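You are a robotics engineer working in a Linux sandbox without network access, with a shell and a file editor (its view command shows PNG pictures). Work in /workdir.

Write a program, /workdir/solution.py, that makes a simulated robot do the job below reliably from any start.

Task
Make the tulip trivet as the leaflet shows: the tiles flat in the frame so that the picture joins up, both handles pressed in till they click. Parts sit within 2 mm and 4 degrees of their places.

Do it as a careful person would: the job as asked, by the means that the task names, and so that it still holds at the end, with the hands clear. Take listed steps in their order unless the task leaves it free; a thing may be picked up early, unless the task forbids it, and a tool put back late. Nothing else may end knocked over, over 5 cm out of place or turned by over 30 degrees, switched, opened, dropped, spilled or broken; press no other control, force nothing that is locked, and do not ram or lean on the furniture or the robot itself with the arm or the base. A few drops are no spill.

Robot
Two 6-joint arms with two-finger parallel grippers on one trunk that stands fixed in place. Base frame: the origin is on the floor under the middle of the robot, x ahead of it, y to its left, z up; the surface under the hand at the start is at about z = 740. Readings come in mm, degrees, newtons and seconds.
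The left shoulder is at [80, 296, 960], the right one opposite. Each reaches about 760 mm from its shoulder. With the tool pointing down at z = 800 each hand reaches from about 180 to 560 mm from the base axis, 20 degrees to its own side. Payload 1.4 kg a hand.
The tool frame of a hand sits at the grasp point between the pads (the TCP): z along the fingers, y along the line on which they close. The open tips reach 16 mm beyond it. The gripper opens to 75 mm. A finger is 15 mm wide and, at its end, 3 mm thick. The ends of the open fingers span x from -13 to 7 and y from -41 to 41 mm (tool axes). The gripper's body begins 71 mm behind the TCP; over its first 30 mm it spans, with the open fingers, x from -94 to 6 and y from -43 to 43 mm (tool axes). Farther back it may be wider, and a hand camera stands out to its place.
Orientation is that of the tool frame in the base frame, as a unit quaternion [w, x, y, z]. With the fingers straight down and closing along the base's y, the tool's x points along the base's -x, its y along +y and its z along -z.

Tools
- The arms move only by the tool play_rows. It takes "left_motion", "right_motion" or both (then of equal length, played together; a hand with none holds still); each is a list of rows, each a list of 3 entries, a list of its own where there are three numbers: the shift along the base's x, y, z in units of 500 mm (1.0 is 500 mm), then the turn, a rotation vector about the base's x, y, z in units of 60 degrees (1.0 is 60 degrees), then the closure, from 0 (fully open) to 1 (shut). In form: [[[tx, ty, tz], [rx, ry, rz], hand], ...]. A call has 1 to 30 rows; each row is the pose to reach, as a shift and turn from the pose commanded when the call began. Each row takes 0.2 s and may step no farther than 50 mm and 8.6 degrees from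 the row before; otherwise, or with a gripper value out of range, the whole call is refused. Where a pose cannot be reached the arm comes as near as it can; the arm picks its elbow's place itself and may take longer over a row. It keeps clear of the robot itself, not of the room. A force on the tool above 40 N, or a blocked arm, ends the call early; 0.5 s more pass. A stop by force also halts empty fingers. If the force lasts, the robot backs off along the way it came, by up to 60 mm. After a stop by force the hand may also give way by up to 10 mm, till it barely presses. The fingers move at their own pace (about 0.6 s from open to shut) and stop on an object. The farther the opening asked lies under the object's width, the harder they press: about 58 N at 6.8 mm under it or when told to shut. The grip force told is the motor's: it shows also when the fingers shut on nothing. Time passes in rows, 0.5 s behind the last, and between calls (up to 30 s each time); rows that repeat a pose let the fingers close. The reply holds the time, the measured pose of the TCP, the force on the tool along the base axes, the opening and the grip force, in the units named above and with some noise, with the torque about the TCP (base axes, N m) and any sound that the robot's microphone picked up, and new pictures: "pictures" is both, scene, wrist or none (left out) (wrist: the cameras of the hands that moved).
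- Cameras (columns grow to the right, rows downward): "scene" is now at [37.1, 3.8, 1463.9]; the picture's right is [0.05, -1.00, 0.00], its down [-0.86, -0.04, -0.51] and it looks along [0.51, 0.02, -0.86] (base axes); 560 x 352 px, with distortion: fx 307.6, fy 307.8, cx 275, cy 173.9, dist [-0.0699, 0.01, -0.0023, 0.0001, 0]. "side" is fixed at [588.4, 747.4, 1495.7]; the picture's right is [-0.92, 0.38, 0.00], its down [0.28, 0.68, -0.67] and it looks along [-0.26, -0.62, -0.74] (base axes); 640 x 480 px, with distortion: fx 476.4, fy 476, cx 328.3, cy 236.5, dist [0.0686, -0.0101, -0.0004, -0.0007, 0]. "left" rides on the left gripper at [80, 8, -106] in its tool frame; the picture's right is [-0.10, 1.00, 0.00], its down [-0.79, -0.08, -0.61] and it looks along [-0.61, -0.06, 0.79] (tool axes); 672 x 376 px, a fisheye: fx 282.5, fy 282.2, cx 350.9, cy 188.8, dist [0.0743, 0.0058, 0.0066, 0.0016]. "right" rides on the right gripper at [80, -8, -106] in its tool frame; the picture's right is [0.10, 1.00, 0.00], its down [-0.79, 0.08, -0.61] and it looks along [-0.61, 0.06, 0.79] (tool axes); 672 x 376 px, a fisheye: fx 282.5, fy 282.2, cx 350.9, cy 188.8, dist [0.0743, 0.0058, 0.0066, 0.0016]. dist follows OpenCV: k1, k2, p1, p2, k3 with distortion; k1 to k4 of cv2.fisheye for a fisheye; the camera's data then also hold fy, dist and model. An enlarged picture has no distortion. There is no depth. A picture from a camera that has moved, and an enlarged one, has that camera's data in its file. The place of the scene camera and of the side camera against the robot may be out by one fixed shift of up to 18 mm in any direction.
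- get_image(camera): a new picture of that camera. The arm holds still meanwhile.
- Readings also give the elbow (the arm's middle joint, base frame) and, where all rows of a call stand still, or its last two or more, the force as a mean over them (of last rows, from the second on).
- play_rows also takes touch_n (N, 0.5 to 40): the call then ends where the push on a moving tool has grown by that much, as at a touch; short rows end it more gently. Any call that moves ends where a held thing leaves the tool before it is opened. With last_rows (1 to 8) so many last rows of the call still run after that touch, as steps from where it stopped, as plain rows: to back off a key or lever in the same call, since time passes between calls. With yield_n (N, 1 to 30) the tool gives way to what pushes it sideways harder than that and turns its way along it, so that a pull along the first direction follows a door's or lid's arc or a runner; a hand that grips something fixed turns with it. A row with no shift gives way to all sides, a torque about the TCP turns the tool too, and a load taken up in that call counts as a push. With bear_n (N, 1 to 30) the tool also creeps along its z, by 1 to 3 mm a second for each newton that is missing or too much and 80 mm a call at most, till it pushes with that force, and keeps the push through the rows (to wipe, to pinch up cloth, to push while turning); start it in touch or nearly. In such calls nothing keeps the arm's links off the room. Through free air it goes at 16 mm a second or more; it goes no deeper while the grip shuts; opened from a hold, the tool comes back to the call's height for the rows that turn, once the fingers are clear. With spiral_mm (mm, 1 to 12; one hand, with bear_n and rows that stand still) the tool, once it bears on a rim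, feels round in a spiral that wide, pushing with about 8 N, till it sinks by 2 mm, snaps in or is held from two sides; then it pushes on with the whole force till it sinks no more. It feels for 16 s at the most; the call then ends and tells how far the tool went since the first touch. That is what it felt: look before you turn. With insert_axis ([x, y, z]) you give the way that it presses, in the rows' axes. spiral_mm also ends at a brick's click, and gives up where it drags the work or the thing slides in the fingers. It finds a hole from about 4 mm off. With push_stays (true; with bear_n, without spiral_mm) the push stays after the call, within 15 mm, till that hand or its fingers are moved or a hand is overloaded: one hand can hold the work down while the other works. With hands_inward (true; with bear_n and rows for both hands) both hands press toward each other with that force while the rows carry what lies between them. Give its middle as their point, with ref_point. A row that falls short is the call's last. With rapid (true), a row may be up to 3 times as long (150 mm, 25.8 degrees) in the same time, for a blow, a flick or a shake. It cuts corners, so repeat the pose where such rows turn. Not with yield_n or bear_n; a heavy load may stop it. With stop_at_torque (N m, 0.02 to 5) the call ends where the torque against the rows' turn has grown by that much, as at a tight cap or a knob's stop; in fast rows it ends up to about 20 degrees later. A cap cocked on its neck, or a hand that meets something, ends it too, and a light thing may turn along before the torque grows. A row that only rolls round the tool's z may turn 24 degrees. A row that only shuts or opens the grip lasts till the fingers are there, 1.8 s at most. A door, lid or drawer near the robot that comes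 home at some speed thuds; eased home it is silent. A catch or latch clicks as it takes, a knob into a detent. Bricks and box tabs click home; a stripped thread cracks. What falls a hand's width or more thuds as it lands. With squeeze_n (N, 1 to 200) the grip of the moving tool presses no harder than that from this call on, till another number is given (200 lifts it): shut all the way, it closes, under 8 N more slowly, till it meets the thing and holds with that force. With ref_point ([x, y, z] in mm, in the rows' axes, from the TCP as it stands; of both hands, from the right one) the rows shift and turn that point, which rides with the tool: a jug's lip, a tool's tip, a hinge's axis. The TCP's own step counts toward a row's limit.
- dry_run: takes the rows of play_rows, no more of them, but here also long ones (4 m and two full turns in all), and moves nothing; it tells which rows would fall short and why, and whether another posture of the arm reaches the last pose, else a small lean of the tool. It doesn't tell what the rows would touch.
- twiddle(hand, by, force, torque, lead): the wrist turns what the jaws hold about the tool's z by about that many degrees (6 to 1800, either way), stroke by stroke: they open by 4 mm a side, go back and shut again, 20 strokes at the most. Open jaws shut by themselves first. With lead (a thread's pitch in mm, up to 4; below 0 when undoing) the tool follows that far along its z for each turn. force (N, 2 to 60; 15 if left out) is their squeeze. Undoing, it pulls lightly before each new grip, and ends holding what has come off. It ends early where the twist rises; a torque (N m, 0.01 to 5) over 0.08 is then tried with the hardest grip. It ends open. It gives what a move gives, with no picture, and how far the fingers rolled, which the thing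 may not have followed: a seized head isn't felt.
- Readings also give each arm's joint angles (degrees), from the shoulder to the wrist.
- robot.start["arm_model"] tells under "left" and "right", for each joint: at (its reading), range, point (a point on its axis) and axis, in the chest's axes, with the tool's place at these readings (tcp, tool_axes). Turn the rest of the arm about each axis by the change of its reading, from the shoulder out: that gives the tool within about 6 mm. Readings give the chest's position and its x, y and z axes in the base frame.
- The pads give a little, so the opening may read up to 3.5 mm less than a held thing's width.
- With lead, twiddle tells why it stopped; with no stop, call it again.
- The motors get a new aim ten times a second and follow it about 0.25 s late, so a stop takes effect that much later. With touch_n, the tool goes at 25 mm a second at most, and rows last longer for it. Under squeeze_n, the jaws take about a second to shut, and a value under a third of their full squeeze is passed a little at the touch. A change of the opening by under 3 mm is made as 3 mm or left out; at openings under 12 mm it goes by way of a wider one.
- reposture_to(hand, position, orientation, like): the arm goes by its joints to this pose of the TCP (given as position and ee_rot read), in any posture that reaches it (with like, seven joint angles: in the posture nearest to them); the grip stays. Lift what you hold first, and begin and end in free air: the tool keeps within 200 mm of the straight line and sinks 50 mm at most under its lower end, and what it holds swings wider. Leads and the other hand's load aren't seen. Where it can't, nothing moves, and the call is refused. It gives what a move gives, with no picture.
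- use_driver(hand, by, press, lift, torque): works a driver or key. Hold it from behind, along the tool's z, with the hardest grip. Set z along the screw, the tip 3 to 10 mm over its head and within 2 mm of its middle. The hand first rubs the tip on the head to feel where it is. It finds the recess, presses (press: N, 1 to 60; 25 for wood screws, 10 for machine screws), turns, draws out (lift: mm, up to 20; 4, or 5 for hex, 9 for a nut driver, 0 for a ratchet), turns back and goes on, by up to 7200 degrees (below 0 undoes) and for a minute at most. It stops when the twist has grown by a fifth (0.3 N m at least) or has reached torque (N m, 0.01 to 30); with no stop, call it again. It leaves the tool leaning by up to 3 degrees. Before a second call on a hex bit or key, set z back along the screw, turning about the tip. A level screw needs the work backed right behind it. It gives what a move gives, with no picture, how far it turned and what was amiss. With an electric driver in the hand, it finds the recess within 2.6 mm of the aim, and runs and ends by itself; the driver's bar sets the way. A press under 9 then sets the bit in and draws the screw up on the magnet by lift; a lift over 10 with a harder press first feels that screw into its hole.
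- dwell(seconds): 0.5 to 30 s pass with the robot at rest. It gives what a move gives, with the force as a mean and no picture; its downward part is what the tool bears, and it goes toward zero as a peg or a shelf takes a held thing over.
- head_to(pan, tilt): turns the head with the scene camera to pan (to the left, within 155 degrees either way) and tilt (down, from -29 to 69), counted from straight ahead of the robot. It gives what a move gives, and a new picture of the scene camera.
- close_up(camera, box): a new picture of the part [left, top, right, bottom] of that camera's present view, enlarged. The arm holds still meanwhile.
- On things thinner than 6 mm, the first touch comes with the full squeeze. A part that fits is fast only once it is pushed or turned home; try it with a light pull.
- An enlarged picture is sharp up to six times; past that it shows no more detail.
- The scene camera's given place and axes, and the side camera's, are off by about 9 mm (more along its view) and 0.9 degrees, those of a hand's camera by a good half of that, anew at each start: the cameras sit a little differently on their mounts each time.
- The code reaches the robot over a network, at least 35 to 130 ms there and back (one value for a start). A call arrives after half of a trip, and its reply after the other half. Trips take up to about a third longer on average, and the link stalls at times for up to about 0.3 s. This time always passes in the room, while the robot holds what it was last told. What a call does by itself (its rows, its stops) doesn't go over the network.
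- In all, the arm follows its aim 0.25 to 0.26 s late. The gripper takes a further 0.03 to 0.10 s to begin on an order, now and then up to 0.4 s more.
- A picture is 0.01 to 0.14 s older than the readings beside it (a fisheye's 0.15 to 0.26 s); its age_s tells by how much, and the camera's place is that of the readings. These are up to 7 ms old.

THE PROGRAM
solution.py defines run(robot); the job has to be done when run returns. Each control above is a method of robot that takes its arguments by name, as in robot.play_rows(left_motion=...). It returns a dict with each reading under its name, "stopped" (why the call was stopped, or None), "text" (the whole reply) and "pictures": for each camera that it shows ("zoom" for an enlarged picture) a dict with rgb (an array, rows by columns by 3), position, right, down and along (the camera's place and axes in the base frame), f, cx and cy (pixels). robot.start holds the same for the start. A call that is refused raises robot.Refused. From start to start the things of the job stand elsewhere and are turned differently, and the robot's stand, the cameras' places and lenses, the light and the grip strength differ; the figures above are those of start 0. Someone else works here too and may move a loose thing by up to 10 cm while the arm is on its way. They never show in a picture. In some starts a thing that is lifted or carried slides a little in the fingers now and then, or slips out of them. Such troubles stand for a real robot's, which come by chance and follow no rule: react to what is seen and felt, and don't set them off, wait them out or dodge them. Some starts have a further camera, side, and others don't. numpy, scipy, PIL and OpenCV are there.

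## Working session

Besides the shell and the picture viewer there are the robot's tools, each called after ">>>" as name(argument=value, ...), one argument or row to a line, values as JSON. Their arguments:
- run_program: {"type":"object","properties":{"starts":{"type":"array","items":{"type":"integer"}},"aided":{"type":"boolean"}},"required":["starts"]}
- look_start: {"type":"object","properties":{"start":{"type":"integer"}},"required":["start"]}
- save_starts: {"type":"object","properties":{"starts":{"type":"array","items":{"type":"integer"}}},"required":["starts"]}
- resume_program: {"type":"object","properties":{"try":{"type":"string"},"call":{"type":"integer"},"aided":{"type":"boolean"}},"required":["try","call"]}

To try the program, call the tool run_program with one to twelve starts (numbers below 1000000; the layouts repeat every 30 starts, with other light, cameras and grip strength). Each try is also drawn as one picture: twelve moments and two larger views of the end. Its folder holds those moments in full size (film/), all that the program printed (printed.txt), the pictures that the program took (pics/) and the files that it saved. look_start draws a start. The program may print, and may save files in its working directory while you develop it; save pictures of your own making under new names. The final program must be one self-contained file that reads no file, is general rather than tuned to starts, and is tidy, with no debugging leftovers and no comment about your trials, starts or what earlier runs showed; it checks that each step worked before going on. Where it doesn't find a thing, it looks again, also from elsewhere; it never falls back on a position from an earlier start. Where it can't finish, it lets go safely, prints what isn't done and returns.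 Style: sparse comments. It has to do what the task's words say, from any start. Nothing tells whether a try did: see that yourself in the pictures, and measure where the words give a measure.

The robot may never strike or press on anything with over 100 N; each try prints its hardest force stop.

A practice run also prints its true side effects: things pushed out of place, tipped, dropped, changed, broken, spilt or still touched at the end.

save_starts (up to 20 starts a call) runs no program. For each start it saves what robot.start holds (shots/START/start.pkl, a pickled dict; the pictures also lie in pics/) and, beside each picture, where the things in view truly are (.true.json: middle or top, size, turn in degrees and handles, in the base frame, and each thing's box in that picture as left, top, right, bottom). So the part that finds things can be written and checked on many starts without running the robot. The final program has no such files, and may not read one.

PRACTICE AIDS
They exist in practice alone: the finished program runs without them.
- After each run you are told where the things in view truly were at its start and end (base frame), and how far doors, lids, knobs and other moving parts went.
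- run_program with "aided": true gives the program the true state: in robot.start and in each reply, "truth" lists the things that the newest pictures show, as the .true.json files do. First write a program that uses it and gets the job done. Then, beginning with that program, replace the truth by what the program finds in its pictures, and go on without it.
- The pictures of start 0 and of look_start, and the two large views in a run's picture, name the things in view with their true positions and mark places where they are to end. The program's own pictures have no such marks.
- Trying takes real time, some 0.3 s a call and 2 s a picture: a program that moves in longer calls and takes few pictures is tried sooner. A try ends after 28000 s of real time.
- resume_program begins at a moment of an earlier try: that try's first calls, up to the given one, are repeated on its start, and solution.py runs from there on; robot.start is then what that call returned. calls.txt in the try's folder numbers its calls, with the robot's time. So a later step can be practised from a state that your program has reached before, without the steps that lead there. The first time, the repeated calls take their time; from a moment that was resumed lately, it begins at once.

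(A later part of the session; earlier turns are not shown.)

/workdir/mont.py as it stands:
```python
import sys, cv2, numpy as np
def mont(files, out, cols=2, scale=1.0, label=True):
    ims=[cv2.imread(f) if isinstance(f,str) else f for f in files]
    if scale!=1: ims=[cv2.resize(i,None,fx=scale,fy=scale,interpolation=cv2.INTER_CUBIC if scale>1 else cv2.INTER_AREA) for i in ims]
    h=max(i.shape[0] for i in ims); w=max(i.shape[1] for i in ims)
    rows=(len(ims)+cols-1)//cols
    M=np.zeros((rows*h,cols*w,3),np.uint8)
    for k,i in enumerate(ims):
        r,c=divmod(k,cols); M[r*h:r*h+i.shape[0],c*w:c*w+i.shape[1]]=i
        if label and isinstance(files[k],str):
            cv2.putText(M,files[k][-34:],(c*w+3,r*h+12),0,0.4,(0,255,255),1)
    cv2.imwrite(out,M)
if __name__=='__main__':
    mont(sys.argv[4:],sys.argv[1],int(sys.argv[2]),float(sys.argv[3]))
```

```bash
cd /workdir && ls -la . src && cat src/base.py src/view.py src/edges.py
```

```text
.:
total 4744
drwxr-xr-x  8 agent agent    4096 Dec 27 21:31 .
drwxr-xr-x 22 root  root     4096 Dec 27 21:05 ..
-rw-r--r--  1 agent agent    2203 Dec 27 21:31 dev.py
-rw-r--r--  1 agent agent    1200 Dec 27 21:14 kin0.py
-rw-r--r--  1 agent agent     949 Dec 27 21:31 mkpic.py
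-rw-r--r--  1 agent agent     771 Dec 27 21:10 mont.py
drwxr-xr-x  2 agent agent    4096 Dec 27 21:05 pics
drwxr-xr-x 18 agent agent    4096 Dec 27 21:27 runs
drwxr-xr-x 42 agent agent    4096 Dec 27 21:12 shots
-rw-r--r--  1 agent agent    9445 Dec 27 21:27 solution.py
drwxr-xr-x  2 agent agent    4096 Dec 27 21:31 src
drwxr-xr-x  3 agent agent    4096 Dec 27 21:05 start0
-rw-r--r--  1 agent agent     323 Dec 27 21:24 t_fr.py
-rw-r--r--  1 agent agent    1226 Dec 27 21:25 t_fr2.py
-rw-r--r--  1 agent agent    2296 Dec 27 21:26 t_geo.py
-rw-r--r--  1 agent agent     624 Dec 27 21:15 t_kin.py
-rw-r--r--  1 agent agent    1047 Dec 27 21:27 t_kp.py
-rw-r--r--  1 agent agent     762 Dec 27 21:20 t_pc.py
-rw-r--r--  1 agent agent     764 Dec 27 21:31 t_tile.py
-rw-r--r--  1 agent agent    2438 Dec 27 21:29 t_tmpl.py
-rw-r--r--  1 agent agent     684 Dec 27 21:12 tab.py
-rw-r--r--  1 agent agent 4756009 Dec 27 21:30 tmpl0.pkl
drwxr-xr-x  2 agent agent    4096 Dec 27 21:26 v

src:
total 68
drwxr-xr-x 2 agent agent 4096 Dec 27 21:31 .
drwxr-xr-x 8 agent agent 4096 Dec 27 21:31 ..
-rw-r--r-- 1 agent agent 3685 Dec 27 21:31 base.py
-rw-r--r-- 1 agent agent 1307 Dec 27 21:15 e1.py
-rw-r--r-- 1 agent agent 1834 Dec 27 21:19 e2.py
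-rw-r--r-- 1 agent agent 2044 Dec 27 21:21 e3.py
-rw-r--r-- 1 agent agent  803 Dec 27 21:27 e4.py
-rw-r--r-- 1 agent agent 2778 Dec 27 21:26 edges.py
-rw-r--r-- 1 agent agent 1650 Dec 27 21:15 explore_lib.py
-rw-r--r-- 1 agent agent 4620 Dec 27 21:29 kit.py
-rw-r--r-- 1 agent agent 9043 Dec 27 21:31 picture.py
-rw-r--r-- 1 agent agent 8006 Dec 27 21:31 tile.py
-rw-r--r-- 1 agent agent 3321 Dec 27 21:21 view.py
import base64
import numpy as np
import cv2
from scipy.spatial.transform import Rotation
from scipy.optimize import least_squares

HANDS = ('left', 'right')
UP = np.array([0.0, 0.0, 1.0])
DOWN = np.diag([-1.0, 1.0, -1.0])


# ---------------------------------------------------------------- geometry

def unit(v):
    v = np.asarray(v, float)
    return v / np.linalg.norm(v, axis=-1, keepdims=True)


def rot(vec):
    """Rotation matrix of a rotation vector in degrees."""
    return cv2.Rodrigues(np.radians(np.asarray(vec, float)))[0]


def rotvec(R):
    return np.degrees(Rotation.from_matrix(R[:3, :3]).as_rotvec())


def rx(a):
    return rot([a, 0, 0])


def ry(a):
    return rot([0, a, 0])


def rz(a):
    return rot([0, 0, a])


def pose(R=None, p=(0, 0, 0)):
    T = np.eye(4)
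    if R is not None:
        T[:3, :3] = R
    T[:3, 3] = p
    return T


def inv(T):
    return pose(T[:3, :3].T, -T[:3, :3].T @ T[:3, 3])


def apply(T, pts):
    return np.asarray(pts, float) @ T[:3, :3].T + T[:3, 3]


def shifted(T, d):
    return pose(T[:3, :3], T[:3, 3] + np.asarray(d, float))


def nudged(T, x):
    """T shifted by x[:3] and turned by x[3:] about its own origin, in outer axes."""
    return pose(rot(x[3:6]) @ T[:3, :3], T[:3, 3] + x[:3])


def gap(A, B):
    """Shift and turn that lead from pose A to pose B."""
    return B[:3, 3] - A[:3, 3], rotvec(B[:3, :3] @ A[:3, :3].T)


def wrap(a):
    return (a + 180.0) % 360.0 - 180.0


def yaw_of(T):
    return np.degrees(np.arctan2(T[1, 0] - T[0, 1], T[0, 0] + T[1, 1]))


def tilt_of(T):
    return np.degrees(np.arccos(np.clip(T[2, 2], -1, 1)))


# ---------------------------------------------------------------- kinematics

UPPER_ARM, FOREARM, FOREARM_BEND = 264.0, np.hypot(245.0, 60.0), np.degrees(np.arctan2(60.0, 245.0))
WRIST_LINK, WRIST_POINT = 74.0, np.array([-44.0, 0.0, -166.3])
JOINT_LOW = np.array([-140.0, -88.0, 2.0, -88.0, -88.0, -118.0])
JOINT_HIGH = np.array([140.0, 118.0, 175.0, 88.0, 88.0, 118.0])


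def shoulder(hand):
    return np.array([60.0, 300.0 if hand == 'left' else -300.0, 960.0])


def arm_joints(hand, T):
    """Swing, shoulder, elbow, wrist pitch, wrist yaw and roll for a tool pose; None beyond reach."""
    w = apply(T, WRIST_POINT) - shoulder(hand)
    swing = np.degrees(np.arctan2(w[1], w[0]))
    R = rz(-swing) @ T[:3, :3]
    side = np.degrees(np.arcsin(np.clip(R[1, 2], -1, 1)))
    lean = np.arctan2(R[0, 2], -R[2, 2])
    r = np.hypot(w[0], w[1]) - 20.0 - WRIST_LINK * np.sin(lean)
    z = w[2] + WRIST_LINK * np.cos(lean)
    d = np.hypot(r, z)
    if not abs(UPPER_ARM - FOREARM) + 1 < d < UPPER_ARM + FOREARM:
        return None
    inner = np.degrees(np.arccos((UPPER_ARM ** 2 + FOREARM ** 2 - d * d) / (2 * UPPER_ARM * FOREARM)))
    q2 = np.degrees(np.arctan2(r, z) - np.arccos((UPPER_ARM ** 2 + d * d - FOREARM ** 2) / (2 * UPPER_ARM * d)))
    q3 = 180.0 + FOREARM_BEND - inner
    q4 = 180.0 - np.degrees(lean) - q2 - q3
    M = (ry(-np.degrees(lean)) @ rx(side)).T @ R @ DOWN.T
    return np.array([swing, q2, q3, q4, side, np.degrees(np.arctan2(M[1, 0], M[0, 0]))])


def arm_pose(hand, q):
    lean = 180.0 - q[1] - q[2] - q[3]
    a, b, c = np.radians([q[1], q[1] + q[2] - FOREARM_BEND, lean])
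    r = 20.0 + UPPER_ARM * np.sin(a) + FOREARM * np.sin(b) + WRIST_LINK * np.sin(c)
    z = UPPER_ARM * np.cos(a) + FOREARM * np.cos(b) - WRIST_LINK * np.cos(c)
    R = rz(q[0]) @ ry(-lean) @ rx(q[4]) @ rz(q[5]) @ DOWN
    return pose(R, shoulder(hand) + rz(q[0]) @ [r, 0.0, z] - R @ WRIST_POINT)


def read_pose(reply, hand):
    w, x, y, z = reply[hand + '_ee_rot']
    return pose(Rotation.from_quat([x, y, z, w]).as_matrix(), reply[hand + '_position'])


# ---------------------------------------------------------------- pictures

class View:
    """A picture with its lens; T is the camera's pose (x right, y down, z along)."""

    def __init__(self, pic, T=None):
        self.rgb = np.asarray(pic['rgb'], np.float32)
        self.h, self.w = self.rgb.shape[:2]
        self.f = np.array([pic['f'], pic.get('fy', pic['f'])])
        self.c = np.array([pic['cx'], pic['cy']])
        self.dist = pic.get('dist')
        self.fisheye = pic.get('model') == 'fisheye'
        u, _, vt = np.linalg.svd(np.array([pic['right'], pic['down'], pic['along']]).T)
        self.given = pose(u @ vt, pic['position'])
        self.T = self.given if T is None else T
        self.mask = None
        self._blurred = {}

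    def pixels(self, P):
        """Pixels of points given in the camera's axes."""
        P = np.asarray(P, float)
        if self.fisheye:
            r = np.maximum(np.hypot(P[..., 0], P[..., 1]), 1e-9)
            t = np.minimum(np.arctan2(r, P[..., 2]), 1.6)
            k, s = self.dist, t * t
            xy = P[..., :2] * (t * (1 + s * (k[0] + s * (k[1] + s * (k[2] + s * k[3])))) / r)[..., None]
        else:
            xy = P[..., :2] / np.maximum(P[..., 2:], 1e-3)
            if self.dist is not None:
                k1, k2, p1, p2, k3 = self.dist
                x, y = xy[..., 0], xy[..., 1]
                s = np.minimum(x * x + y * y, 3.0)
                g = 1 + s * (k1 + s * (k2 + s * k3))
                xy = np.stack([x * g + 2 * p1 * x * y + p2 * (s + 2 * x * x),
                               y * g + p1 * (s + 2 * y * y) + 2 * p2 * x * y], -1)
        return xy * self.f + self.c - 0.5

    def project(self, pts, T=None):
        M = inv(self.T) if T is None else inv(self.T) @ T
        return self.pixels(apply(M, pts))

    def rays(self, uv):
        """Directions, in outer axes, of the rays through pixels."""
        uv = np.asarray(uv, float)
        xy = (uv + 0.5 - self.c) / self.f
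        for _ in range(12):
            if self.fisheye:
                t = np.maximum(np.linalg.norm(xy, axis=-1, keepdims=True), 1e-9)
                d = np.concatenate([xy / t * np.sin(t), np.cos(t)], -1)
            else:
                d = np.concatenate([xy, np.ones_like(xy[..., :1])], -1)
            xy = xy + 0.7 * (uv - self.pixels(d)) / self.f
        return unit(d) @ self.T[:3, :3].T

    def on_level(self, uv, z):
        d = self.rays(uv)
        return self.T[:3, 3] + d * ((z - self.T[2, 3]) / d[..., 2:])

    def sees(self, uv, margin=2):
        ok = (uv[..., 0] > margin) & (uv[..., 0] < self.w - 1 - margin) & \
             (uv[..., 1] > margin) & (uv[..., 1] < self.h - 1 - margin)
        if self.mask is not None:
            ok &= self.mask[np.clip(uv[..., 1], 0, self.h - 1).astype(int), np.clip(uv[..., 0], 0, self.w - 1).astype(int)]
        return ok

    def sample(self, uv, blur=0.0):
        blur = round(blur, 1)
        if blur not in self._blurred:
            self._blurred[blur] = cv2.GaussianBlur(self.rgb, (0, 0), blur) if blur else self.rgb
        m = np.asarray(uv, np.float32)
        grid = m if m.ndim == 3 else m.reshape(1, -1, 2)
        out = cv2.remap(self._blurred[blur], grid, None, cv2.INTER_LINEAR, borderMode=cv2.BORDER_REPLICATE)
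        return out.reshape(m.shape[:-1] + (3,))


# ---------------------------------------------------------------- fitting models to edges

def brightness(rgb):
    return np.log(rgb @ np.array([0.3, 0.55, 0.15], np.float32) + 8.0)


def find_edges(view, T, pts, dirs, outs, reach, slope, spread=2.0):
    """Looks across each model edge for the picture's edge.

    slope maps colour profiles (inside to outside) to an edge strength between their samples.
    Gives the pixels found, the normals and the strengths.
    """
    uv = view.project(pts, T)
    tan = view.project(pts + 0.3 * dirs, T) - uv
    tan /= np.linalg.norm(tan, axis=1, keepdims=True) + 1e-9
    nor = np.stack([-tan[:, 1], tan[:, 0]], 1)
    nor *= np.where(((view.project(pts + 0.3 * outs, T) - uv) * nor).sum(1) < 0, -1, 1)[:, None]
    step = 0.5 if reach < 8 else 1.0
    s = np.arange(-reach - 2 * step, reach + 2.1 * step, step)
    grid = uv[:, None] + s[None, :, None] * nor[:, None]
    rgb = sum(view.sample(grid + t * spread * tan[:, None], 0.7 * step / 0.5) for t in (-1, -0.5, 0, 0.5, 1)) / 5
    g = slope(rgb) / step
    mid = (s[1:] + s[:-1]) / 2
    peak = (g[:, 1:-1] >= g[:, :-2]) & (g[:, 1:-1] >= g[:, 2:]) & view.sees(grid[:, 1:-2])
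    k = np.argmax(np.where(peak, g[:, 1:-1], 0) * (1 - 0.5 * (mid[1:-1] / (reach + step)) ** 2), 1) + 1
    i = np.arange(len(pts))
    a, b, c = g[i, k - 1], g[i, k], g[i, k + 1]
    at = mid[k] + step * np.clip(0.5 * (a - c) / np.minimum(a - 2 * b + c, -1e-9), -0.5, 0.5)
    return uv + at[:, None] * nor, nor, np.where(peak[i, k - 1], np.maximum(b, 0), 0) * view.sees(uv)


def rising(rgb):
    return np.diff(brightness(rgb), axis=1)


def falling(rgb):
    return -rising(rgb)


def settle(T, terms, sigma, prior=None, pivot=(0, 0, 0), rounds=4):
    """Robust pose that puts model points on the edges found.

    terms: (view, points, pixels, normals, weights); prior: (pose, mm, degrees).
    """
    P = pose(None, pivot)
    steps = np.diag([0.1] * 3 + [0.05] * 3)

    def misfit(M):
        return np.concatenate([((v.project(p, M) - uv) * n).sum(1) for v, p, uv, n, _ in terms])

    def moved(x):
        return nudged(T @ P, x) @ inv(P)

    weight = np.concatenate([t[4] for t in terms])
    for k in range(rounds):
        r = misfit(T)
        J = np.stack([(misfit(moved(d)) - r) / d.sum() for d in steps], 1)
        s = sigma * (2.0 if k == 0 else 1.0)
        w = weight / (1 + (r / s) ** 2) ** 2 / s ** 2
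        H, g = J.T @ (J * w[:, None]) + 1e-3 * np.eye(6), J.T @ (w * r)
        if prior is not None:
            stiff = 1 / np.concatenate([np.broadcast_to(prior[1], 3), np.broadcast_to(prior[2], 3)]) ** 2
            H, g = H + np.diag(stiff), g + stiff * np.concatenate(gap(prior[0] @ P, T @ P))
        T = moved(-np.linalg.solve(H, g))
    return T, misfit(T), H
```

```bash
cd /workdir && cat src/kit.py src/tile.py src/explore_lib.py dev.py
```

```text
# ---------------------------------------------------------------- the kit: board and frame
# Kit axes: origin on the board under the frame's middle, x away from the robot, y to its left.

BOARD, BOARD_THICK = (100.0, 370.0), 13.0
FRAME, FRAME_TOP, POCKET_FLOOR, PITCH = (69.0, 127.0), 14.0, 9.0, 58.0
HOLE_X, HOLE_Y = 32.0, 111.0
HOLDER, HOLDER_AT, HOLDER_TOP = (44.0, 10.0), (-45.0, 300.0), 12.0
TABLE_Z = 740.0


def box_outline(half, eye, top, foot, step, corner, centre=(0, 0), bevel=0.0):
    """Points, tangents and outward directions along a box's outline as seen from eye."""
    pts, dirs, outs = [], [], []
    for axis, sign in ((0, 1), (0, -1), (1, 1), (1, -1)):
        out, along = sign * np.eye(3)[axis], np.eye(3)[1 - axis]
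        n = int(2 * (half[1 - axis] - corner) / step) + 1
        t = np.linspace(-1, 1, n) * (half[1 - axis] - corner)
        p = np.append(centre, top) + out * half[axis] + t[:, None] * along
        if (eye - p[0]) @ out > 0:
            p[:, 2] = foot
        else:
            sight = eye - p[0]
            graze = unit(out * sight[2] - UP * (sight @ out))
            p += bevel * (graze - out - UP)
        pts.append(p)
        dirs.append(np.tile(along, (n, 1)))
        outs.append(np.tile(out, (n, 1)))
    return np.concatenate(pts), np.concatenate(dirs), np.concatenate(outs)


def hole_outlines(eye):
    """The far rims of the four bores, where the countersink meets the dark."""
    pts, dirs, outs = [], [], []
    for x in (-HOLE_X, HOLE_X):
        for y in (-HOLE_Y, HOLE_Y):
            c = np.array([x, y, FRAME_TOP - 2.0])
            sight = c - eye
            steep = np.hypot(*sight[:2]) < -0.9 * sight[2]
            a = np.arctan2(sight[1], sight[0]) + np.radians(np.arange(-180, 180, 30) if steep else np.arange(-75, 76, 30))
            out = np.stack([np.cos(a), np.sin(a), 0 * a], 1)
            pts.append(c + 2.5 * out)
            dirs.append(np.cross(UP, out))
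            outs.append(out)
    return np.concatenate(pts), np.concatenate(dirs), np.concatenate(outs)


def kit_terms(view, K, reach):
    eye = apply(inv(K), view.T[:3, 3])
    parts = [(box_outline(FRAME, eye, FRAME_TOP, 0.0, 3.0, 21.0, bevel=0.5), rising, 1.0, 2.0),
             (box_outline(BOARD, eye, 0.0, 0.0, 8.0, 4.0, bevel=0.5), falling, 0.7, 2.0)]
    if reach < 5:
        parts.append((hole_outlines(eye), rising, 1.0, 0.3))
    terms, count = [], 0.0
    for (pts, dirs, outs), slope, worth, spread in parts:
        seen = view.sees(view.project(pts, K), 4)
        if spread < 1:
            seen &= np.linalg.norm(pts - eye, axis=1) < 0.8 * view.f[0]
        if seen.any():
            uv, nor, strength = find_edges(view, K, pts[seen], dirs[seen], outs[seen], reach, slope, spread)
            terms.append((view, pts[seen], uv, nor, worth * np.clip(strength / 0.06 - 0.3, 0, 1)))
            count += worth * seen.sum()
    return terms, count


def fit_kit(views, K, reaches, prior=None, pivot=(0, 0, 0)):
    """The kit's pose as the views show it, the share of its edges found, and the fit's stiffness."""
    for reach in reaches:
        found = [kit_terms(v, K, reach) for v in views]
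        terms = [t for f in found for t in f[0]]
        if not terms:
            return K, 0.0, np.zeros((6, 6))
        K, misfit, H = settle(K, terms, max(0.6, reach / 3), prior, pivot)
    weight = np.concatenate([t[4] for t in terms])
    return K, (weight * (np.abs(misfit) < 1.0)).sum() / sum(f[1] for f in found), H


def top_view(view, T, xs, ys):
    """The plane z = 0 of T as seen from above, rows along xs and columns along ys."""
    grid = np.stack([*np.meshgrid(xs, ys, indexing='ij'), np.zeros((len(xs), len(ys)))], -1)
    uv = view.project(grid, T)
    return view.sample(uv), view.sees(uv)


def search_kit(view):
    """The kit's rough pose: a light board with a dark frame in its middle."""
    step = 4.0
    x, y = np.meshgrid(np.arange(-124, 125, step), np.arange(-392, 393, step), indexing='ij')
    board = (np.abs(x) < BOARD[0]) & (np.abs(y) < BOARD[1])
    frame = (np.abs(x) < FRAME[0]) & (np.abs(y) < FRAME[1])
    pattern = (board & ~frame).astype(np.float32)
    xs, ys = np.arange(-380, 381, step), np.arange(-760, 761, step)
    best = (0.0, None)
    for yaw in range(-30, 31, 3):
        T = pose(rz(yaw), [480, 0, TABLE_Z + BOARD_THICK])
        match = cv2.matchTemplate(brightness(top_view(view, T, xs, ys)[0]), pattern, cv2.TM_CCOEFF_NORMED)
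        _, score, _, (j, i) = cv2.minMaxLoc(match)
        if score > best[0]:
            best = (score, T @ pose(None, [xs[i] - x[0, 0], ys[j] - y[0, 0], 0]))
    return best[1]


# ---------------------------------------------------------------- seeing tiles
# Tile axes: origin in the middle of the painted face, x to the picture's top, y to its left.

TILES = ('yellow tulip', 'red tulip', 'purple tulip', 'two-leaf', 'stem', 'one-leaf')
TILE_HALF, TILE_THICK = 27.0, 10.0
CELL = {name: (1 - k // 3 * 2, 1 - k % 3) for k, name in enumerate(TILES)}
FACE_GRID = np.arange(26.5, -27, -1.0)
ARTWORK = cv2.imdecode(np.frombuffer(base64.b64decode(PICTURE), np.uint8), cv2.IMREAD_COLOR)[:, :, ::-1]
FACES = {name: np.log(ARTWORK[k // 3 * 54:k // 3 * 54 + 54, k % 3 * 54:k % 3 * 54 + 54].astype(np.float32) + 14)
         for k, name in enumerate(TILES)}


def seat_of(name):
    """A tile's place in the kit's axes."""
    row, column = CELL[name]
    return pose(None, [row * PITCH / 2, column * PITCH, POCKET_FLOOR + TILE_THICK])


def detail(image, valid, fine, coarse):
    """Band-pass of the valid part of an image, which takes out light and shade."""
    v = valid.astype(np.float32)

    def smooth(s):
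        return cv2.GaussianBlur(image * v[..., None], (0, 0), s, borderType=cv2.BORDER_CONSTANT) / \
            (cv2.GaussianBlur(v, (0, 0), s, borderType=cv2.BORDER_CONSTANT)[..., None] + 1e-4)
    return smooth(fine) - smooth(coarse)


def log_patch(view, T, xs, ys):
    grid = np.stack([*np.meshgrid(xs, ys, indexing='ij'), np.zeros((len(xs), len(ys)))], -1)
    uv = view.project(grid, T)
    scale = view.f[0] / np.linalg.norm(T[:3, 3] - view.T[:3, 3]) * abs(xs[1] - xs[0])
    rgb = view.sample(uv, round(0.35 * scale * 2) / 2 if scale > 1.5 else 0.0)
    seen = view.sees(uv)
    level = np.percentile(rgb[seen], 80) if seen.any() else 200.0
    return np.log(rgb + 0.07 * level + 1), seen, grid


def fit_tile(view, name, T, bands=((2.0, 9.0), (1.0, 5.0), (0.6, 3.0)), sure=(20.0, 20.0)):
    """Refines a tile's pose on its painted face; gives the pose and how alike the face looks."""
    start, alike = T, 0.0
    inner = np.zeros((54, 54), bool)
    inner[1:-1, 1:-1] = True
    stiff = np.diag(1 / np.concatenate([np.broadcast_to(sure[0], 3), np.broadcast_to(sure[1], 3)]) ** 2)
    for fine, coarse in bands:
        for _ in range(8):
            patch, seen, grid = log_patch(view, T, FACE_GRID, FACE_GRID)
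            valid = seen & inner
            eye = apply(inv(T), view.T[:3, 3])
            if valid.mean() < 0.35 or eye[2] < 0.12 * np.linalg.norm(eye):
                return T, 0.0
            got, want = detail(patch, valid, fine, coarse), detail(FACES[name], valid, fine, coarse)
            a, b = got[valid], want[valid]
            alike = float((a * b).sum() / np.sqrt((a * a).sum() * (b * b).sum() + 1e-9))
            gain = np.sqrt(cv2.GaussianBlur((want ** 2).sum(-1) * valid, (0, 0), 10) /
                           (cv2.GaussianBlur((got ** 2).sum(-1) * valid, (0, 0), 10) + 1e-9))
            got = got * gain[..., None]
            du, dv = (-g[valid] for g in np.gradient((got + want) / 2, axis=(0, 1)))
            p = grid[valid]
            moves = np.stack([np.tile(a, (len(p), 1)) for a in T[:3, :3]] +
                             [np.radians(np.cross(a, p)) for a in T[:3, :3]], 1)
            sight = p - eye
            slide = moves[..., :2] - moves[..., 2:] * (sight[:, :2] / sight[:, 2:])[:, None]
            J = du[..., None] * slide[:, None, :, 0] + dv[..., None] * slide[:, None, :, 1]
            r = (got - want)[valid]
            size = np.linalg.norm(r, axis=1)
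            noise = np.percentile(size, 75) + 0.01
            w = 1 / (1 + (size / (2 * noise)) ** 2) / (3 * noise) ** 2 / max(1.0, 2 * fine) ** 2
            Jw = (J * w[:, None, None]).reshape(-1, 6)
            x = -np.linalg.solve(Jw.T @ J.reshape(-1, 6) + stiff, Jw.T @ r.ravel() + stiff @ np.concatenate(gap(start, T)))
            T = nudged(T, x / max(1.0, np.abs(x).max() / 6))
            if np.abs(x).max() < 0.05 * fine:
                break
    return T, alike


def match_tile(view, names, T, radius, turns, leans):
    """Best rough (likeness, name, pose) among shifts, turns and leans about the pose T."""
    xs = np.arange(round(radius / 2) + 13, -round(radius / 2) - 14, -1) * 2.0
    full = np.ones((27, 27), bool)
    small = {n: detail(cv2.resize(FACES[n], (27, 27), interpolation=cv2.INTER_AREA), full, 0.9, 8.0) for n in names}
    quarters = range(4) if max(turns) - min(turns) > 60 else (0,)
    best = (-1.0, None, T)
    for lean in leans:
        for turn in turns:
            M = pose(rot(lean) @ T[:3, :3] @ rz(turn), T[:3, 3])
            patch, seen, _ = log_patch(view, M, xs, xs)
            patch = detail(patch, seen, 0.9, 12.0) * seen[..., None]
            for n in names:
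                for k in quarters:
                    match = cv2.matchTemplate(patch, np.ascontiguousarray(np.rot90(small[n], k)), cv2.TM_CCOEFF_NORMED)
                    _, score, _, (j, i) = cv2.minMaxLoc(np.nan_to_num(match))
                    if score > best[0]:
                        best = (score, n, M @ pose(rz(90 * k), [xs[i + 13], xs[j + 13], 0]))
    return best


LEVEL = [(0, 0, 0)]
LEANS = [(20 * np.cos(a), 20 * np.sin(a), 0) for a in np.arange(8) * np.pi / 4]
ALL_TURNS = range(0, 90, 10)


def identify_tile(view, names, point, radius=24):
    """(likeness, name, pose) of the tile near a point, whichever way it lies."""
    best = (0.0, None, None)
    for leans in (LEVEL, LEANS[::2], LEANS[1::2]):
        score, name, T = match_tile(view, names, pose(None, point), radius, ALL_TURNS, leans)
        if score > 0.25:
            T, alike = fit_tile(view, name, T, ((2.0, 9.0), (1.0, 5.0)), ((30.0, 30.0, 2.0), 12.0))
            if alike > best[0] and tilt_of(T) < 50:
                best = (alike, name, T)
        if best[0] > 0.85:
            break
    return best


def peaks(score, count, spacing):
    top = (score == cv2.dilate(score, np.ones((spacing, spacing), np.uint8))) & (score > 0)
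    at = np.argwhere(top)
    return at[np.argsort(-score[top])[:count]]


def table_map(views, z, step):
    """The table top from above, pieced together from the views."""
    xs, ys = np.arange(190, 760, step), np.arange(-700, 700, step)
    image, have = np.zeros((len(xs), len(ys), 3), np.float32), np.zeros((len(xs), len(ys)), bool)
    for v in sorted(views, key=lambda v: v.f[0]):
        rgb, seen = top_view(v, pose(None, [0, 0, z]), xs, ys)
        image[seen], have = rgb[seen], have | seen
    return image, have, xs, ys


def best_view(views, point, size=45.0):
    """The sharpest view that shows all round a point."""
    ring = point + size * np.array([[1, 1, 0], [1, -1, 0], [-1, 1, 0], [-1, -1, 0]])
    return max(views, key=lambda v: (v.sees(v.project(ring)).sum(), v.f[0]))


def find_tiles(views, names):
    """Poses of those of the named tiles that the views show."""
    z = TABLE_Z + BOARD_THICK + TILE_THICK - 2
    image, have, xs, ys = table_map(views, z, 2.5)
    r, g, b = np.moveaxis(np.log(image + 0.25 * np.median(image[have]) + 1), -1, 0)
    light = cv2.GaussianBlur(g, (0, 0), 6) - np.median(g[have])
    tints = ((TILES[:1], np.minimum(r, g) - b), (TILES[1:2], r - np.maximum(g, b)),
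             (TILES[2:3], np.minimum(r + 0.3, b) - g), (TILES[3:], g - np.maximum(r, b)))
    found = {}
    for group, tint in tints:
        group = [n for n in group if n in names]
        tint = np.clip(tint - np.median(tint[have]) - 0.1, 0, 0.5) * have
        score = cv2.GaussianBlur(tint, (0, 0), 3.5) * np.clip(light + 0.3, 0.05, 1.0)
        for i, j in peaks(score, 10 if group else 0, 15):
            point = np.array([xs[i], ys[j], z])
            if any(np.linalg.norm(T[:2, 3] - point[:2]) < 25 for _, T in found.values()):
                continue
            alike, name, T = identify_tile(best_view(views, point), group, point)
            if alike > max(0.62, found.get(name, (0,))[0]):
                found[name] = (alike, T)
            if all(found.get(n, (0,))[0] > 0.78 for n in group):
                break
    return {n: T for n, (_, T) in found.items()}
import pickle, os
np.set_printoptions(precision=2,suppress=True,linewidth=160)
class X:
    def __init__(s,robot):
        s.r=robot; s.last=robot.start; s.grip={'left':0.0,'right':0.0}; s.log=[]
    def T(s,h): return read_pose(s.last,h)
    def play(s,**kw):
        kw.setdefault('pictures','none')
        s.last=s.r.play_rows(**kw)
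        if s.last['stopped']: print('STOP',s.last['stopped'])
        return s.last
    def rows(s,h,B,step=30,turn=6,hold=1,grip=None,A=None):
        A=s.T(h) if A is None else A
        if grip is not None: s.grip[h]=grip
        d,w=gap(A,B)
        n=int(max(1,np.ceil(np.linalg.norm(d)/step),np.ceil(np.linalg.norm(w)/turn)))
        rows=[[list(d*k/n/500),list(w*k/n/60),s.grip[h]] for k in range(1,n+1)]
        return (rows+[rows[-1]]*hold)
    def go(s,h,B,iters=1,step=30,turn=6,grip=None,verbose=True,**kw):
        for i in range(iters):
            rows=s.rows(h,B,step,turn,1,grip)
            while len(rows)>30:
                s.play(**{h+'_motion':rows[:28]},**kw); rows=s.rows(h,B,step,turn,1,grip)
            s.play(**{h+'_motion':rows},**kw)
            d,w=gap(B,s.T(h))
            if verbose: print(h,'go',B[:3,3],'err',d,w,'F',s.last[h+'_ft_force'],'t',s.last['clock'])
    def pic(s,cam,box=None,tag=''):
        r=s.r.get_image(camera=cam) if box is None else s.r.close_up(camera=cam,box=box)
        p=r['pictures'][cam if box is None else 'zoom']
        s.log.append(dict(tag=tag,cam=cam,box=box,pic=p,state={k:v for k,v in s.last.items() if k not in('pictures','arm_model')},truth=r.get('truth')))
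        return p
    def save(s):
        pickle.dump(s.log,open('log.pkl','wb'))
import pickle, json, glob, sys, time

for _f in ('base','picture','view','edges','kit','tile'): exec(open(f'/workdir/src/{_f}.py').read())
np.set_printoptions(precision=2,suppress=True,linewidth=170)
from mont import mont
def load(path):
    d=json.load(open(path+'.json')); d={k:(np.array(v) if isinstance(v,list) else v) for k,v in d.items()}
    d['rgb']=cv2.imread(path+'.png')[:,:,::-1].copy(); return d
def bgr(rgb,gain=1.0): return np.clip(np.asarray(rgb,np.float32)[:,:,::-1]*gain,0,255).astype(np.uint8).copy()
def draw(v,polys,T=None,s=2,gain=1.3,col=(0,255,0),img=None):
    im=cv2.resize(bgr(v.rgb,gain),None,fx=s,fy=s,interpolation=cv2.INTER_CUBIC) if img is None else img
    for p in polys:
        p=np.asarray(p,float); q=np.concatenate([np.linspace(a,b,12) for a,b in zip(p[:-1],p[1:])])
        uv=(v.project(q,T)+0.5)*s-0.5
        if np.abs(uv).max()<1e5: cv2.polylines(im,[np.round(uv*16).astype(np.int32)],False,col,1,cv2.LINE_AA,4)
    return im
def dots(im,uv,s=2,col=(0,255,0),r=1):
    for u in np.asarray(uv).reshape(-1,2):
        if np.abs(u).max()<1e4: cv2.circle(im,tuple(np.round(((u+0.5)*s-0.5)*16).astype(int)),int(r*16),col,-1,cv2.LINE_AA,4)
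    return im
def rect(x0,x1,y0,y1,z): return [[x0,y0,z],[x1,y0,z],[x1,y1,z],[x0,y1,z],[x0,y0,z]]
def circle(c,r,n=16):
    a=np.linspace(0,2*np.pi,n+1); return np.stack([c[0]+r*np.cos(a),c[1]+r*np.sin(a),c[2]+0*a],1)
def things(l):
    t=l['truth']; return t['things'] if isinstance(t,dict) else t
def true_kit(s):
    for k in (s,s%30,s%30+30):
        for f in glob.glob(f'/workdir/shots/{k}/pics/*.true.json'):
            for t in json.load(open(f))['things']:
                if t['name']=='kit board': return pose(None,t['centre'][:2]+[753])
def survey(s,run='008'):
    L=pickle.load(open(f'/workdir/runs/{run}_start{s}/log.pkl','rb'))
    V=[View(l['pic']) for l in L]
    K=search_kit(V[0]); K,q,_=fit_kit(V[:1],K,(8,4,2)); 
    for v in V: v.T=V[0].T
    K,q,_=fit_kit(V[:3],K,(4,2,2))
    return L,V,K,q
def world(s,run='008'):
    L,V,K,q=survey(s,run); Kt=true_kit(s)
    if Kt is None: Kt=pose(None,{6:[478,-120,753],12:[478,-20,753],15:[528,80,753]}[s%30])
    for v in V: v.T=Kt@inv(K)@v.T
    return L,V,Kt
```

```bash
cd /workdir && cat src/e3.py src/e4.py mont.py tab.py; python3 tab.py 0 1 2 3 2>&1 | head -80; cat shots/0/pics/000_scene.true.json | head -c 2500
```

```text
import pickle
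class J:
    def __init__(s,robot):
        s.r=robot; s.last=robot.start; s.C={h:read_pose(robot.start,h) for h in HANDS}; s.log=[]
    def qc(s,h): return arm_joints(h,s.C[h])
    def play(s,paths,tag,**kw):
        m={}
        for h,qs in paths.items():
            rows=[]
            for q in qs:
                d,w=gap(s.C[h],arm_pose(h,q)); rows.append([list(d/500),list(w/60),0.0])
            m[h+'_motion']=rows
        s.last=s.r.play_rows(pictures='none',**m,**kw)
        for h,qs in paths.items(): s.C[h]=arm_pose(h,qs[-1])
        s.rec(tag)
    def rec(s,tag):
        s.log.append(dict(tag=tag,t=s.last['clock'],stop=s.last['stopped'],**{h:dict(qc=s.qc(h),q=arm_joints(h,read_pose(s.last,h)),raw=s.last[h+'_joint angles'],p=s.last[h+'_position'],F=s.last[h+'_ft_force'],M=s.last[h+'_wrist_torque']) for h in HANDS}))
    def line(s,goal,n,tag,hold=0):
        s.play({h:list(np.linspace(s.qc(h),goal[h],n+1)[1:])+[goal[h]]*hold for h in HANDS},tag)
    def dwell(s,t,tag):
        s.last=s.r.dwell(seconds=t); s.rec(tag)
def run(robot):
    j=J(robot); j.rec('start')
    for P in (pose(ry(-15)@DOWN,[500,150,830]),pose(rz(40)@DOWN,[300,120,830])):
        M=np.diag([1,-1,1,1.]); G={'left':arm_joints('left',P),'right':arm_joints('right',M@P@M)}
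        add=lambda d:{h:G[h]+d for h in HANDS}
        j.line(G,20,'arrive'); j.dwell(1,'dwell'); j.dwell(3,'dwell')
        sg=np.array([1,1,-1,1,1,1.])
        for n in (1,3,10,25):
            for s in (1,-1):
                j.line(add(s*3*sg),4,'off'); j.line(G,n,f'from{s} n{n}'); j.dwell(0.5,'dwell')
        for s in (1,-1):
            for k in range(1,21): j.line(add(s*0.15*k*sg) if s==1 else add((3-0.15*k)*sg),1,f'ramp{s}')
        for amp,n,per in ((1.5,12,2),(1.5,24,2),(1.5,24,4),(2.0,28,4)):
            for s in (1,-1):
                j.line(add(s*3*sg),4,'off')
                j.play({h:[G[h]+s*sg*amp*(1-k/n)*np.cos(2*np.pi*k/per) for k in range(n+1)] for h in HANDS},f'dither{s} {amp} {n} {per}')
    pickle.dump(j.log,open('log.pkl','wb'))
def run(robot):
    x=X(robot)
    x.last=robot.head_to(pan=0,tilt=58)
    rows={h:x.rows(h,pose(rz(40*s)@DOWN,[215,490*s,1000]),40) for h,s in (('left',1),('right',-1))}
    n=max(len(r) for r in rows.values())+2
    x.play(**{h+'_motion':r+[r[-1]]*(n-len(r)) for h,r in rows.items()})
    v=View(x.pic('scene'))
    truth=x.log[-1]['truth']
    truth=truth['things'] if isinstance(truth,dict) else truth
    def zoom(p,k,tag):
        u=v.project(np.array(p,float)); w=v.w/k/2; h=v.h/k/2
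        u=np.clip(u,[w,h],[v.w-w,v.h-h])
        x.pic('scene',[float(u[0]-w),float(u[1]-h),float(u[0]+w),float(u[1]+h)],tag)
    for y in (-300,300): zoom([450,y,750],2.2*300/v.f[0],'half')
    for t in truth:
        if 'tile' in t['name'] or 'handle' in t['name']: zoom(t['centre'],5.5,t['name'])
    x.save()
import sys, cv2, numpy as np
def mont(files, out, cols=2, scale=1.0, label=True):
    ims=[cv2.imread(f) if isinstance(f,str) else f for f in files]
    if scale!=1: ims=[cv2.resize(i,None,fx=scale,fy=scale,interpolation=cv2.INTER_CUBIC if scale>1 else cv2.INTER_AREA) for i in ims]
    h=max(i.shape[0] for i in ims); w=max(i.shape[1] for i in ims)
    rows=(len(ims)+cols-1)//cols
    M=np.zeros((rows*h,cols*w,3),np.uint8)
    for k,i in enumerate(ims):
        r,c=divmod(k,cols); M[r*h:r*h+i.shape[0],c*w:c*w+i.shape[1]]=i
        if label and isinstance(files[k],str):
            cv2.putText(M,files[k][-34:],(c*w+3,r*h+12),0,0.4,(0,255,255),1)
    cv2.imwrite(out,M)
if __name__=='__main__':
    mont(sys.argv[4:],sys.argv[1],int(sys.argv[2]),float(sys.argv[3]))
import json,glob,pickle,sys
for s in map(int,sys.argv[1:]):
    T={}
    for f in glob.glob(f'shots/{s}/pics/*.true.json'):
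        for t in json.load(open(f))['things']:
            T[(t['name'],tuple(t['centre']))]=t
    st=pickle.load(open(f'shots/{s}/start.pkl','rb'))
    print('---',s,list(st['pictures']),st['left_position'],st['right_position'],st.get('head pan, tilt'),st['chest position'])
    for k in sorted(T):
        t=T[k]
        if 'tile' in k[0] or 'handle' in k[0]: print('  %-18s'%k[0],[int(c) for c in t['centre']],t['yaw'],t['tilt'],t['foot_top_z'])
        else: print('  %-18s'%k[0],[int(c) for c in t['centre']],t['yaw'],t['tilt'],t['foot_top_z'],t['size'])
--- 0 ['scene', 'right', 'left', 'side'] [309.2, 245.8, 1020.9] [294.9, -408.1, 967.1] [2.7, 59.3] [-0.0, -0.0, 959.9]
  brass handle       [444, 399, 773] 89.0 0 [753.0, 794.0]
  brass handle       [458, -298, 756] -79.0 76 [737.0, 775.0]
  kit board          [478, 80, 752] -90.0 0 [740.0, 765.0] [740.0, 200.0, 25.0]
  one-leaf tile      [523, 285, 758] 0.0 0 [753.0, 763.0]
  purple tulip tile  [450, 463, 755] -138.0 16 [740.0, 770.0]
  red tulip tile     [403, 259, 758] 159.0 0 [753.0, 763.0]
  stem tile          [588, -51, 754] -90.0 22 [740.0, 769.0]
  trivet frame       [478, 80, 760] -90.0 0 [753.0, 767.0] [254.0, 138.0, 14.0]
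  two-leaf tile      [432, -180, 758] 104.0 0 [753.0, 763.0]
  yellow tulip tile  [594, -252, 754] 151.0 15 [740.0, 768.0]
--- 1 ['scene', 'right', 'left', 'side'] [305.1, 131.1, 1002.9] [268.8, -454.7, 967.2] [10.2, 49.7] [-0.1, -0.0, 960.0]
  brass handle       [431, 333, 759] 43.0 96 [749.0, 768.0]
  brass handle       [576, -380, 754] -7.0 86 [738.0, 770.0]
  kit board          [478, -20, 752] -90.0 0 [740.0, 765.0] [740.0, 200.0, 25.0]
  one-leaf tile      [542, 194, 758] 125.0 0 [753.0, 763.0]
  purple tulip tile  [526, 313, 758] 54.0 0 [753.0, 763.0]
  red tulip tile     [365, 158, 754] 113.0 16 [740.0, 769.0]
  stem tile          [523, -230, 758] 180.0 0 [753.0, 763.0]
  trivet frame       [478, -20, 760] -90.0 0 [753.0, 767.0] [254.0, 138.0, 14.0]
  two-leaf tile      [416, -215, 758] -49.0 0 [753.0, 763.0]
  yellow tulip tile  [590, -303, 754] -80.0 18 [740.0, 769.0]
--- 2 ['scene', 'right', 'left', 'side'] [264.7, 462.8, 1003.1] [264.3, -464.0, 966.1] [5.5, 53.5] [0.1, -0.1, 959.9]
  brass handle       [411, 320, 759] -124.0 97 [750.0, 768.0]
  brass handle       [475, -330, 759] 3.0 97 [750.0, 768.0]
  one-leaf tile      [513, 158, 758] -25.0 0 [753.0, 763.0]
  purple tulip tile  [554, 282, 758] -115.0 0 [753.0, 763.0]
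  red tulip tile     [424, 173, 758] 149.0 0 [753.0, 763.0]
  stem tile          [548, -248, 758] 4.0 0 [753.0, 763.0]
  two-leaf tile      [475, -239, 758] 82.0 0 [753.0, 763.0]
  yellow tulip tile  [575, -340, 758] -63.0 0 [753.0, 763.0]
--- 3 ['scene', 'right', 'left', 'side'] [319.1, 106.4, 969.0] [334.6, -206.1, 969.8] [-18.0, 59.4] [0.1, -0.1, 960.0]
  brass handle       [419, 258, 753] 88.0 125 [736.0, 771.0]
  brass handle       [440, -470, 758] -175.0 92 [749.0, 768.0]
  kit board          [478, -120, 752] -90.0 0 [740.0, 765.0] [740.0, 200.0, 25.0]
  one-leaf tile      [523, 85, 758] 0.0 0 [753.0, 763.0]
  purple tulip tile  [585, 194, 756] -124.0 18 [739.0, 772.0]
  red tulip tile     [365, 114, 754] -102.0 18 [740.0, 769.0]
  stem tile          [585, -297, 756] 101.0 21 [739.0, 772.0]
  trivet frame       [478, -120, 760] -90.0 0 [753.0, 767.0] [254.0, 138.0, 14.0]
  two-leaf tile      [553, -503, 755] -128.0 16 [740.0, 770.0]
  yellow tulip tile  [572, -411, 758] 16.0 0 [753.0, 763.0]
{"time_s": 0.0, "things": [{"name": "yellow tulip tile", "centre": [594.0, -252.0, 754.0], "size": [54.0, 54.0, 10.0], "yaw": 151.0, "tilt": 15, "foot_top_z": [740.0, 768.0], "box": [369, 130, 394, 149]}, {"name": "red tulip tile", "centre": [403.0, 259.0, 758.0], "size": [54.0, 54.0, 10.0], "yaw": 159.0, "tilt": 0, "foot_top_z": [753.0, 763.0], "box": [175, 180, 204, 206]}, {"name": "purple tulip tile", "centre": [450.0, 463.0, 755.0], "size": [54.0, 54.0, 10.0], "yaw": -138.0, "tilt": 16, "foot_top_z": [740.0, 770.0], "box": [108, 168, 132, 188]}, {"name": "two-leaf tile", "centre": [432.0, -180.0, 758.0], "size": [54.0, 54.0, 10.0], "yaw": 104.0, "tilt": 0, "foot_top_z": [753.0, 763.0], "box": [349, 176, 377, 201]}, {"name": "stem tile", "centre": [588.0, -51.0, 754.0], "size":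 [54.0, 54.0, 10.0], "yaw": -90.0, "tilt": 22, "foot_top_z": [740.0, 769.0], "box": [301, 133, 322, 145]}, {"name": "one-leaf tile", "centre": [523.0, 285.0, 758.0], "size": [54.0, 54.0, 10.0], "yaw": 0.0, "tilt": 0, "foot_top_z": [753.0, 763.0], "box": [177, 144, 201, 163]}, {"name": "brass handle", "centre": [444.0, 399.0, 773.0], "size": [14.0, 78.0, 41.0], "yaw": 89.0, "tilt": 0, "foot_top_z": [753.0, 794.0], "box": [133, 160, 147, 190]}, {"name": "brass handle", "centre": [458.0, -298.0, 756.0], "size": [14.0, 78.0, 41.0], "yaw": -79.0, "tilt": 76, "foot_top_z": [737.0, 775.0], "box": [397, 170, 417, 195]}, {"name": "trivet frame", "centre": [478.0, 80.0, 760.0], "size": [254.0, 138.0, 14.0], "yaw": -90.0, "tilt": 0, "foot_top_z": [753.0, 767.0], "box": [210, 145, 311, 195]}, {"name": "kit board", "centre": [478.0, 80.0, 752.0], "size": [740.0, 200.0, 25.0], "yaw": -90.0, "tilt": 0, "foot_top_z": [740.0, 765.0], "box": [117, 138, 408, 212]}]}
```

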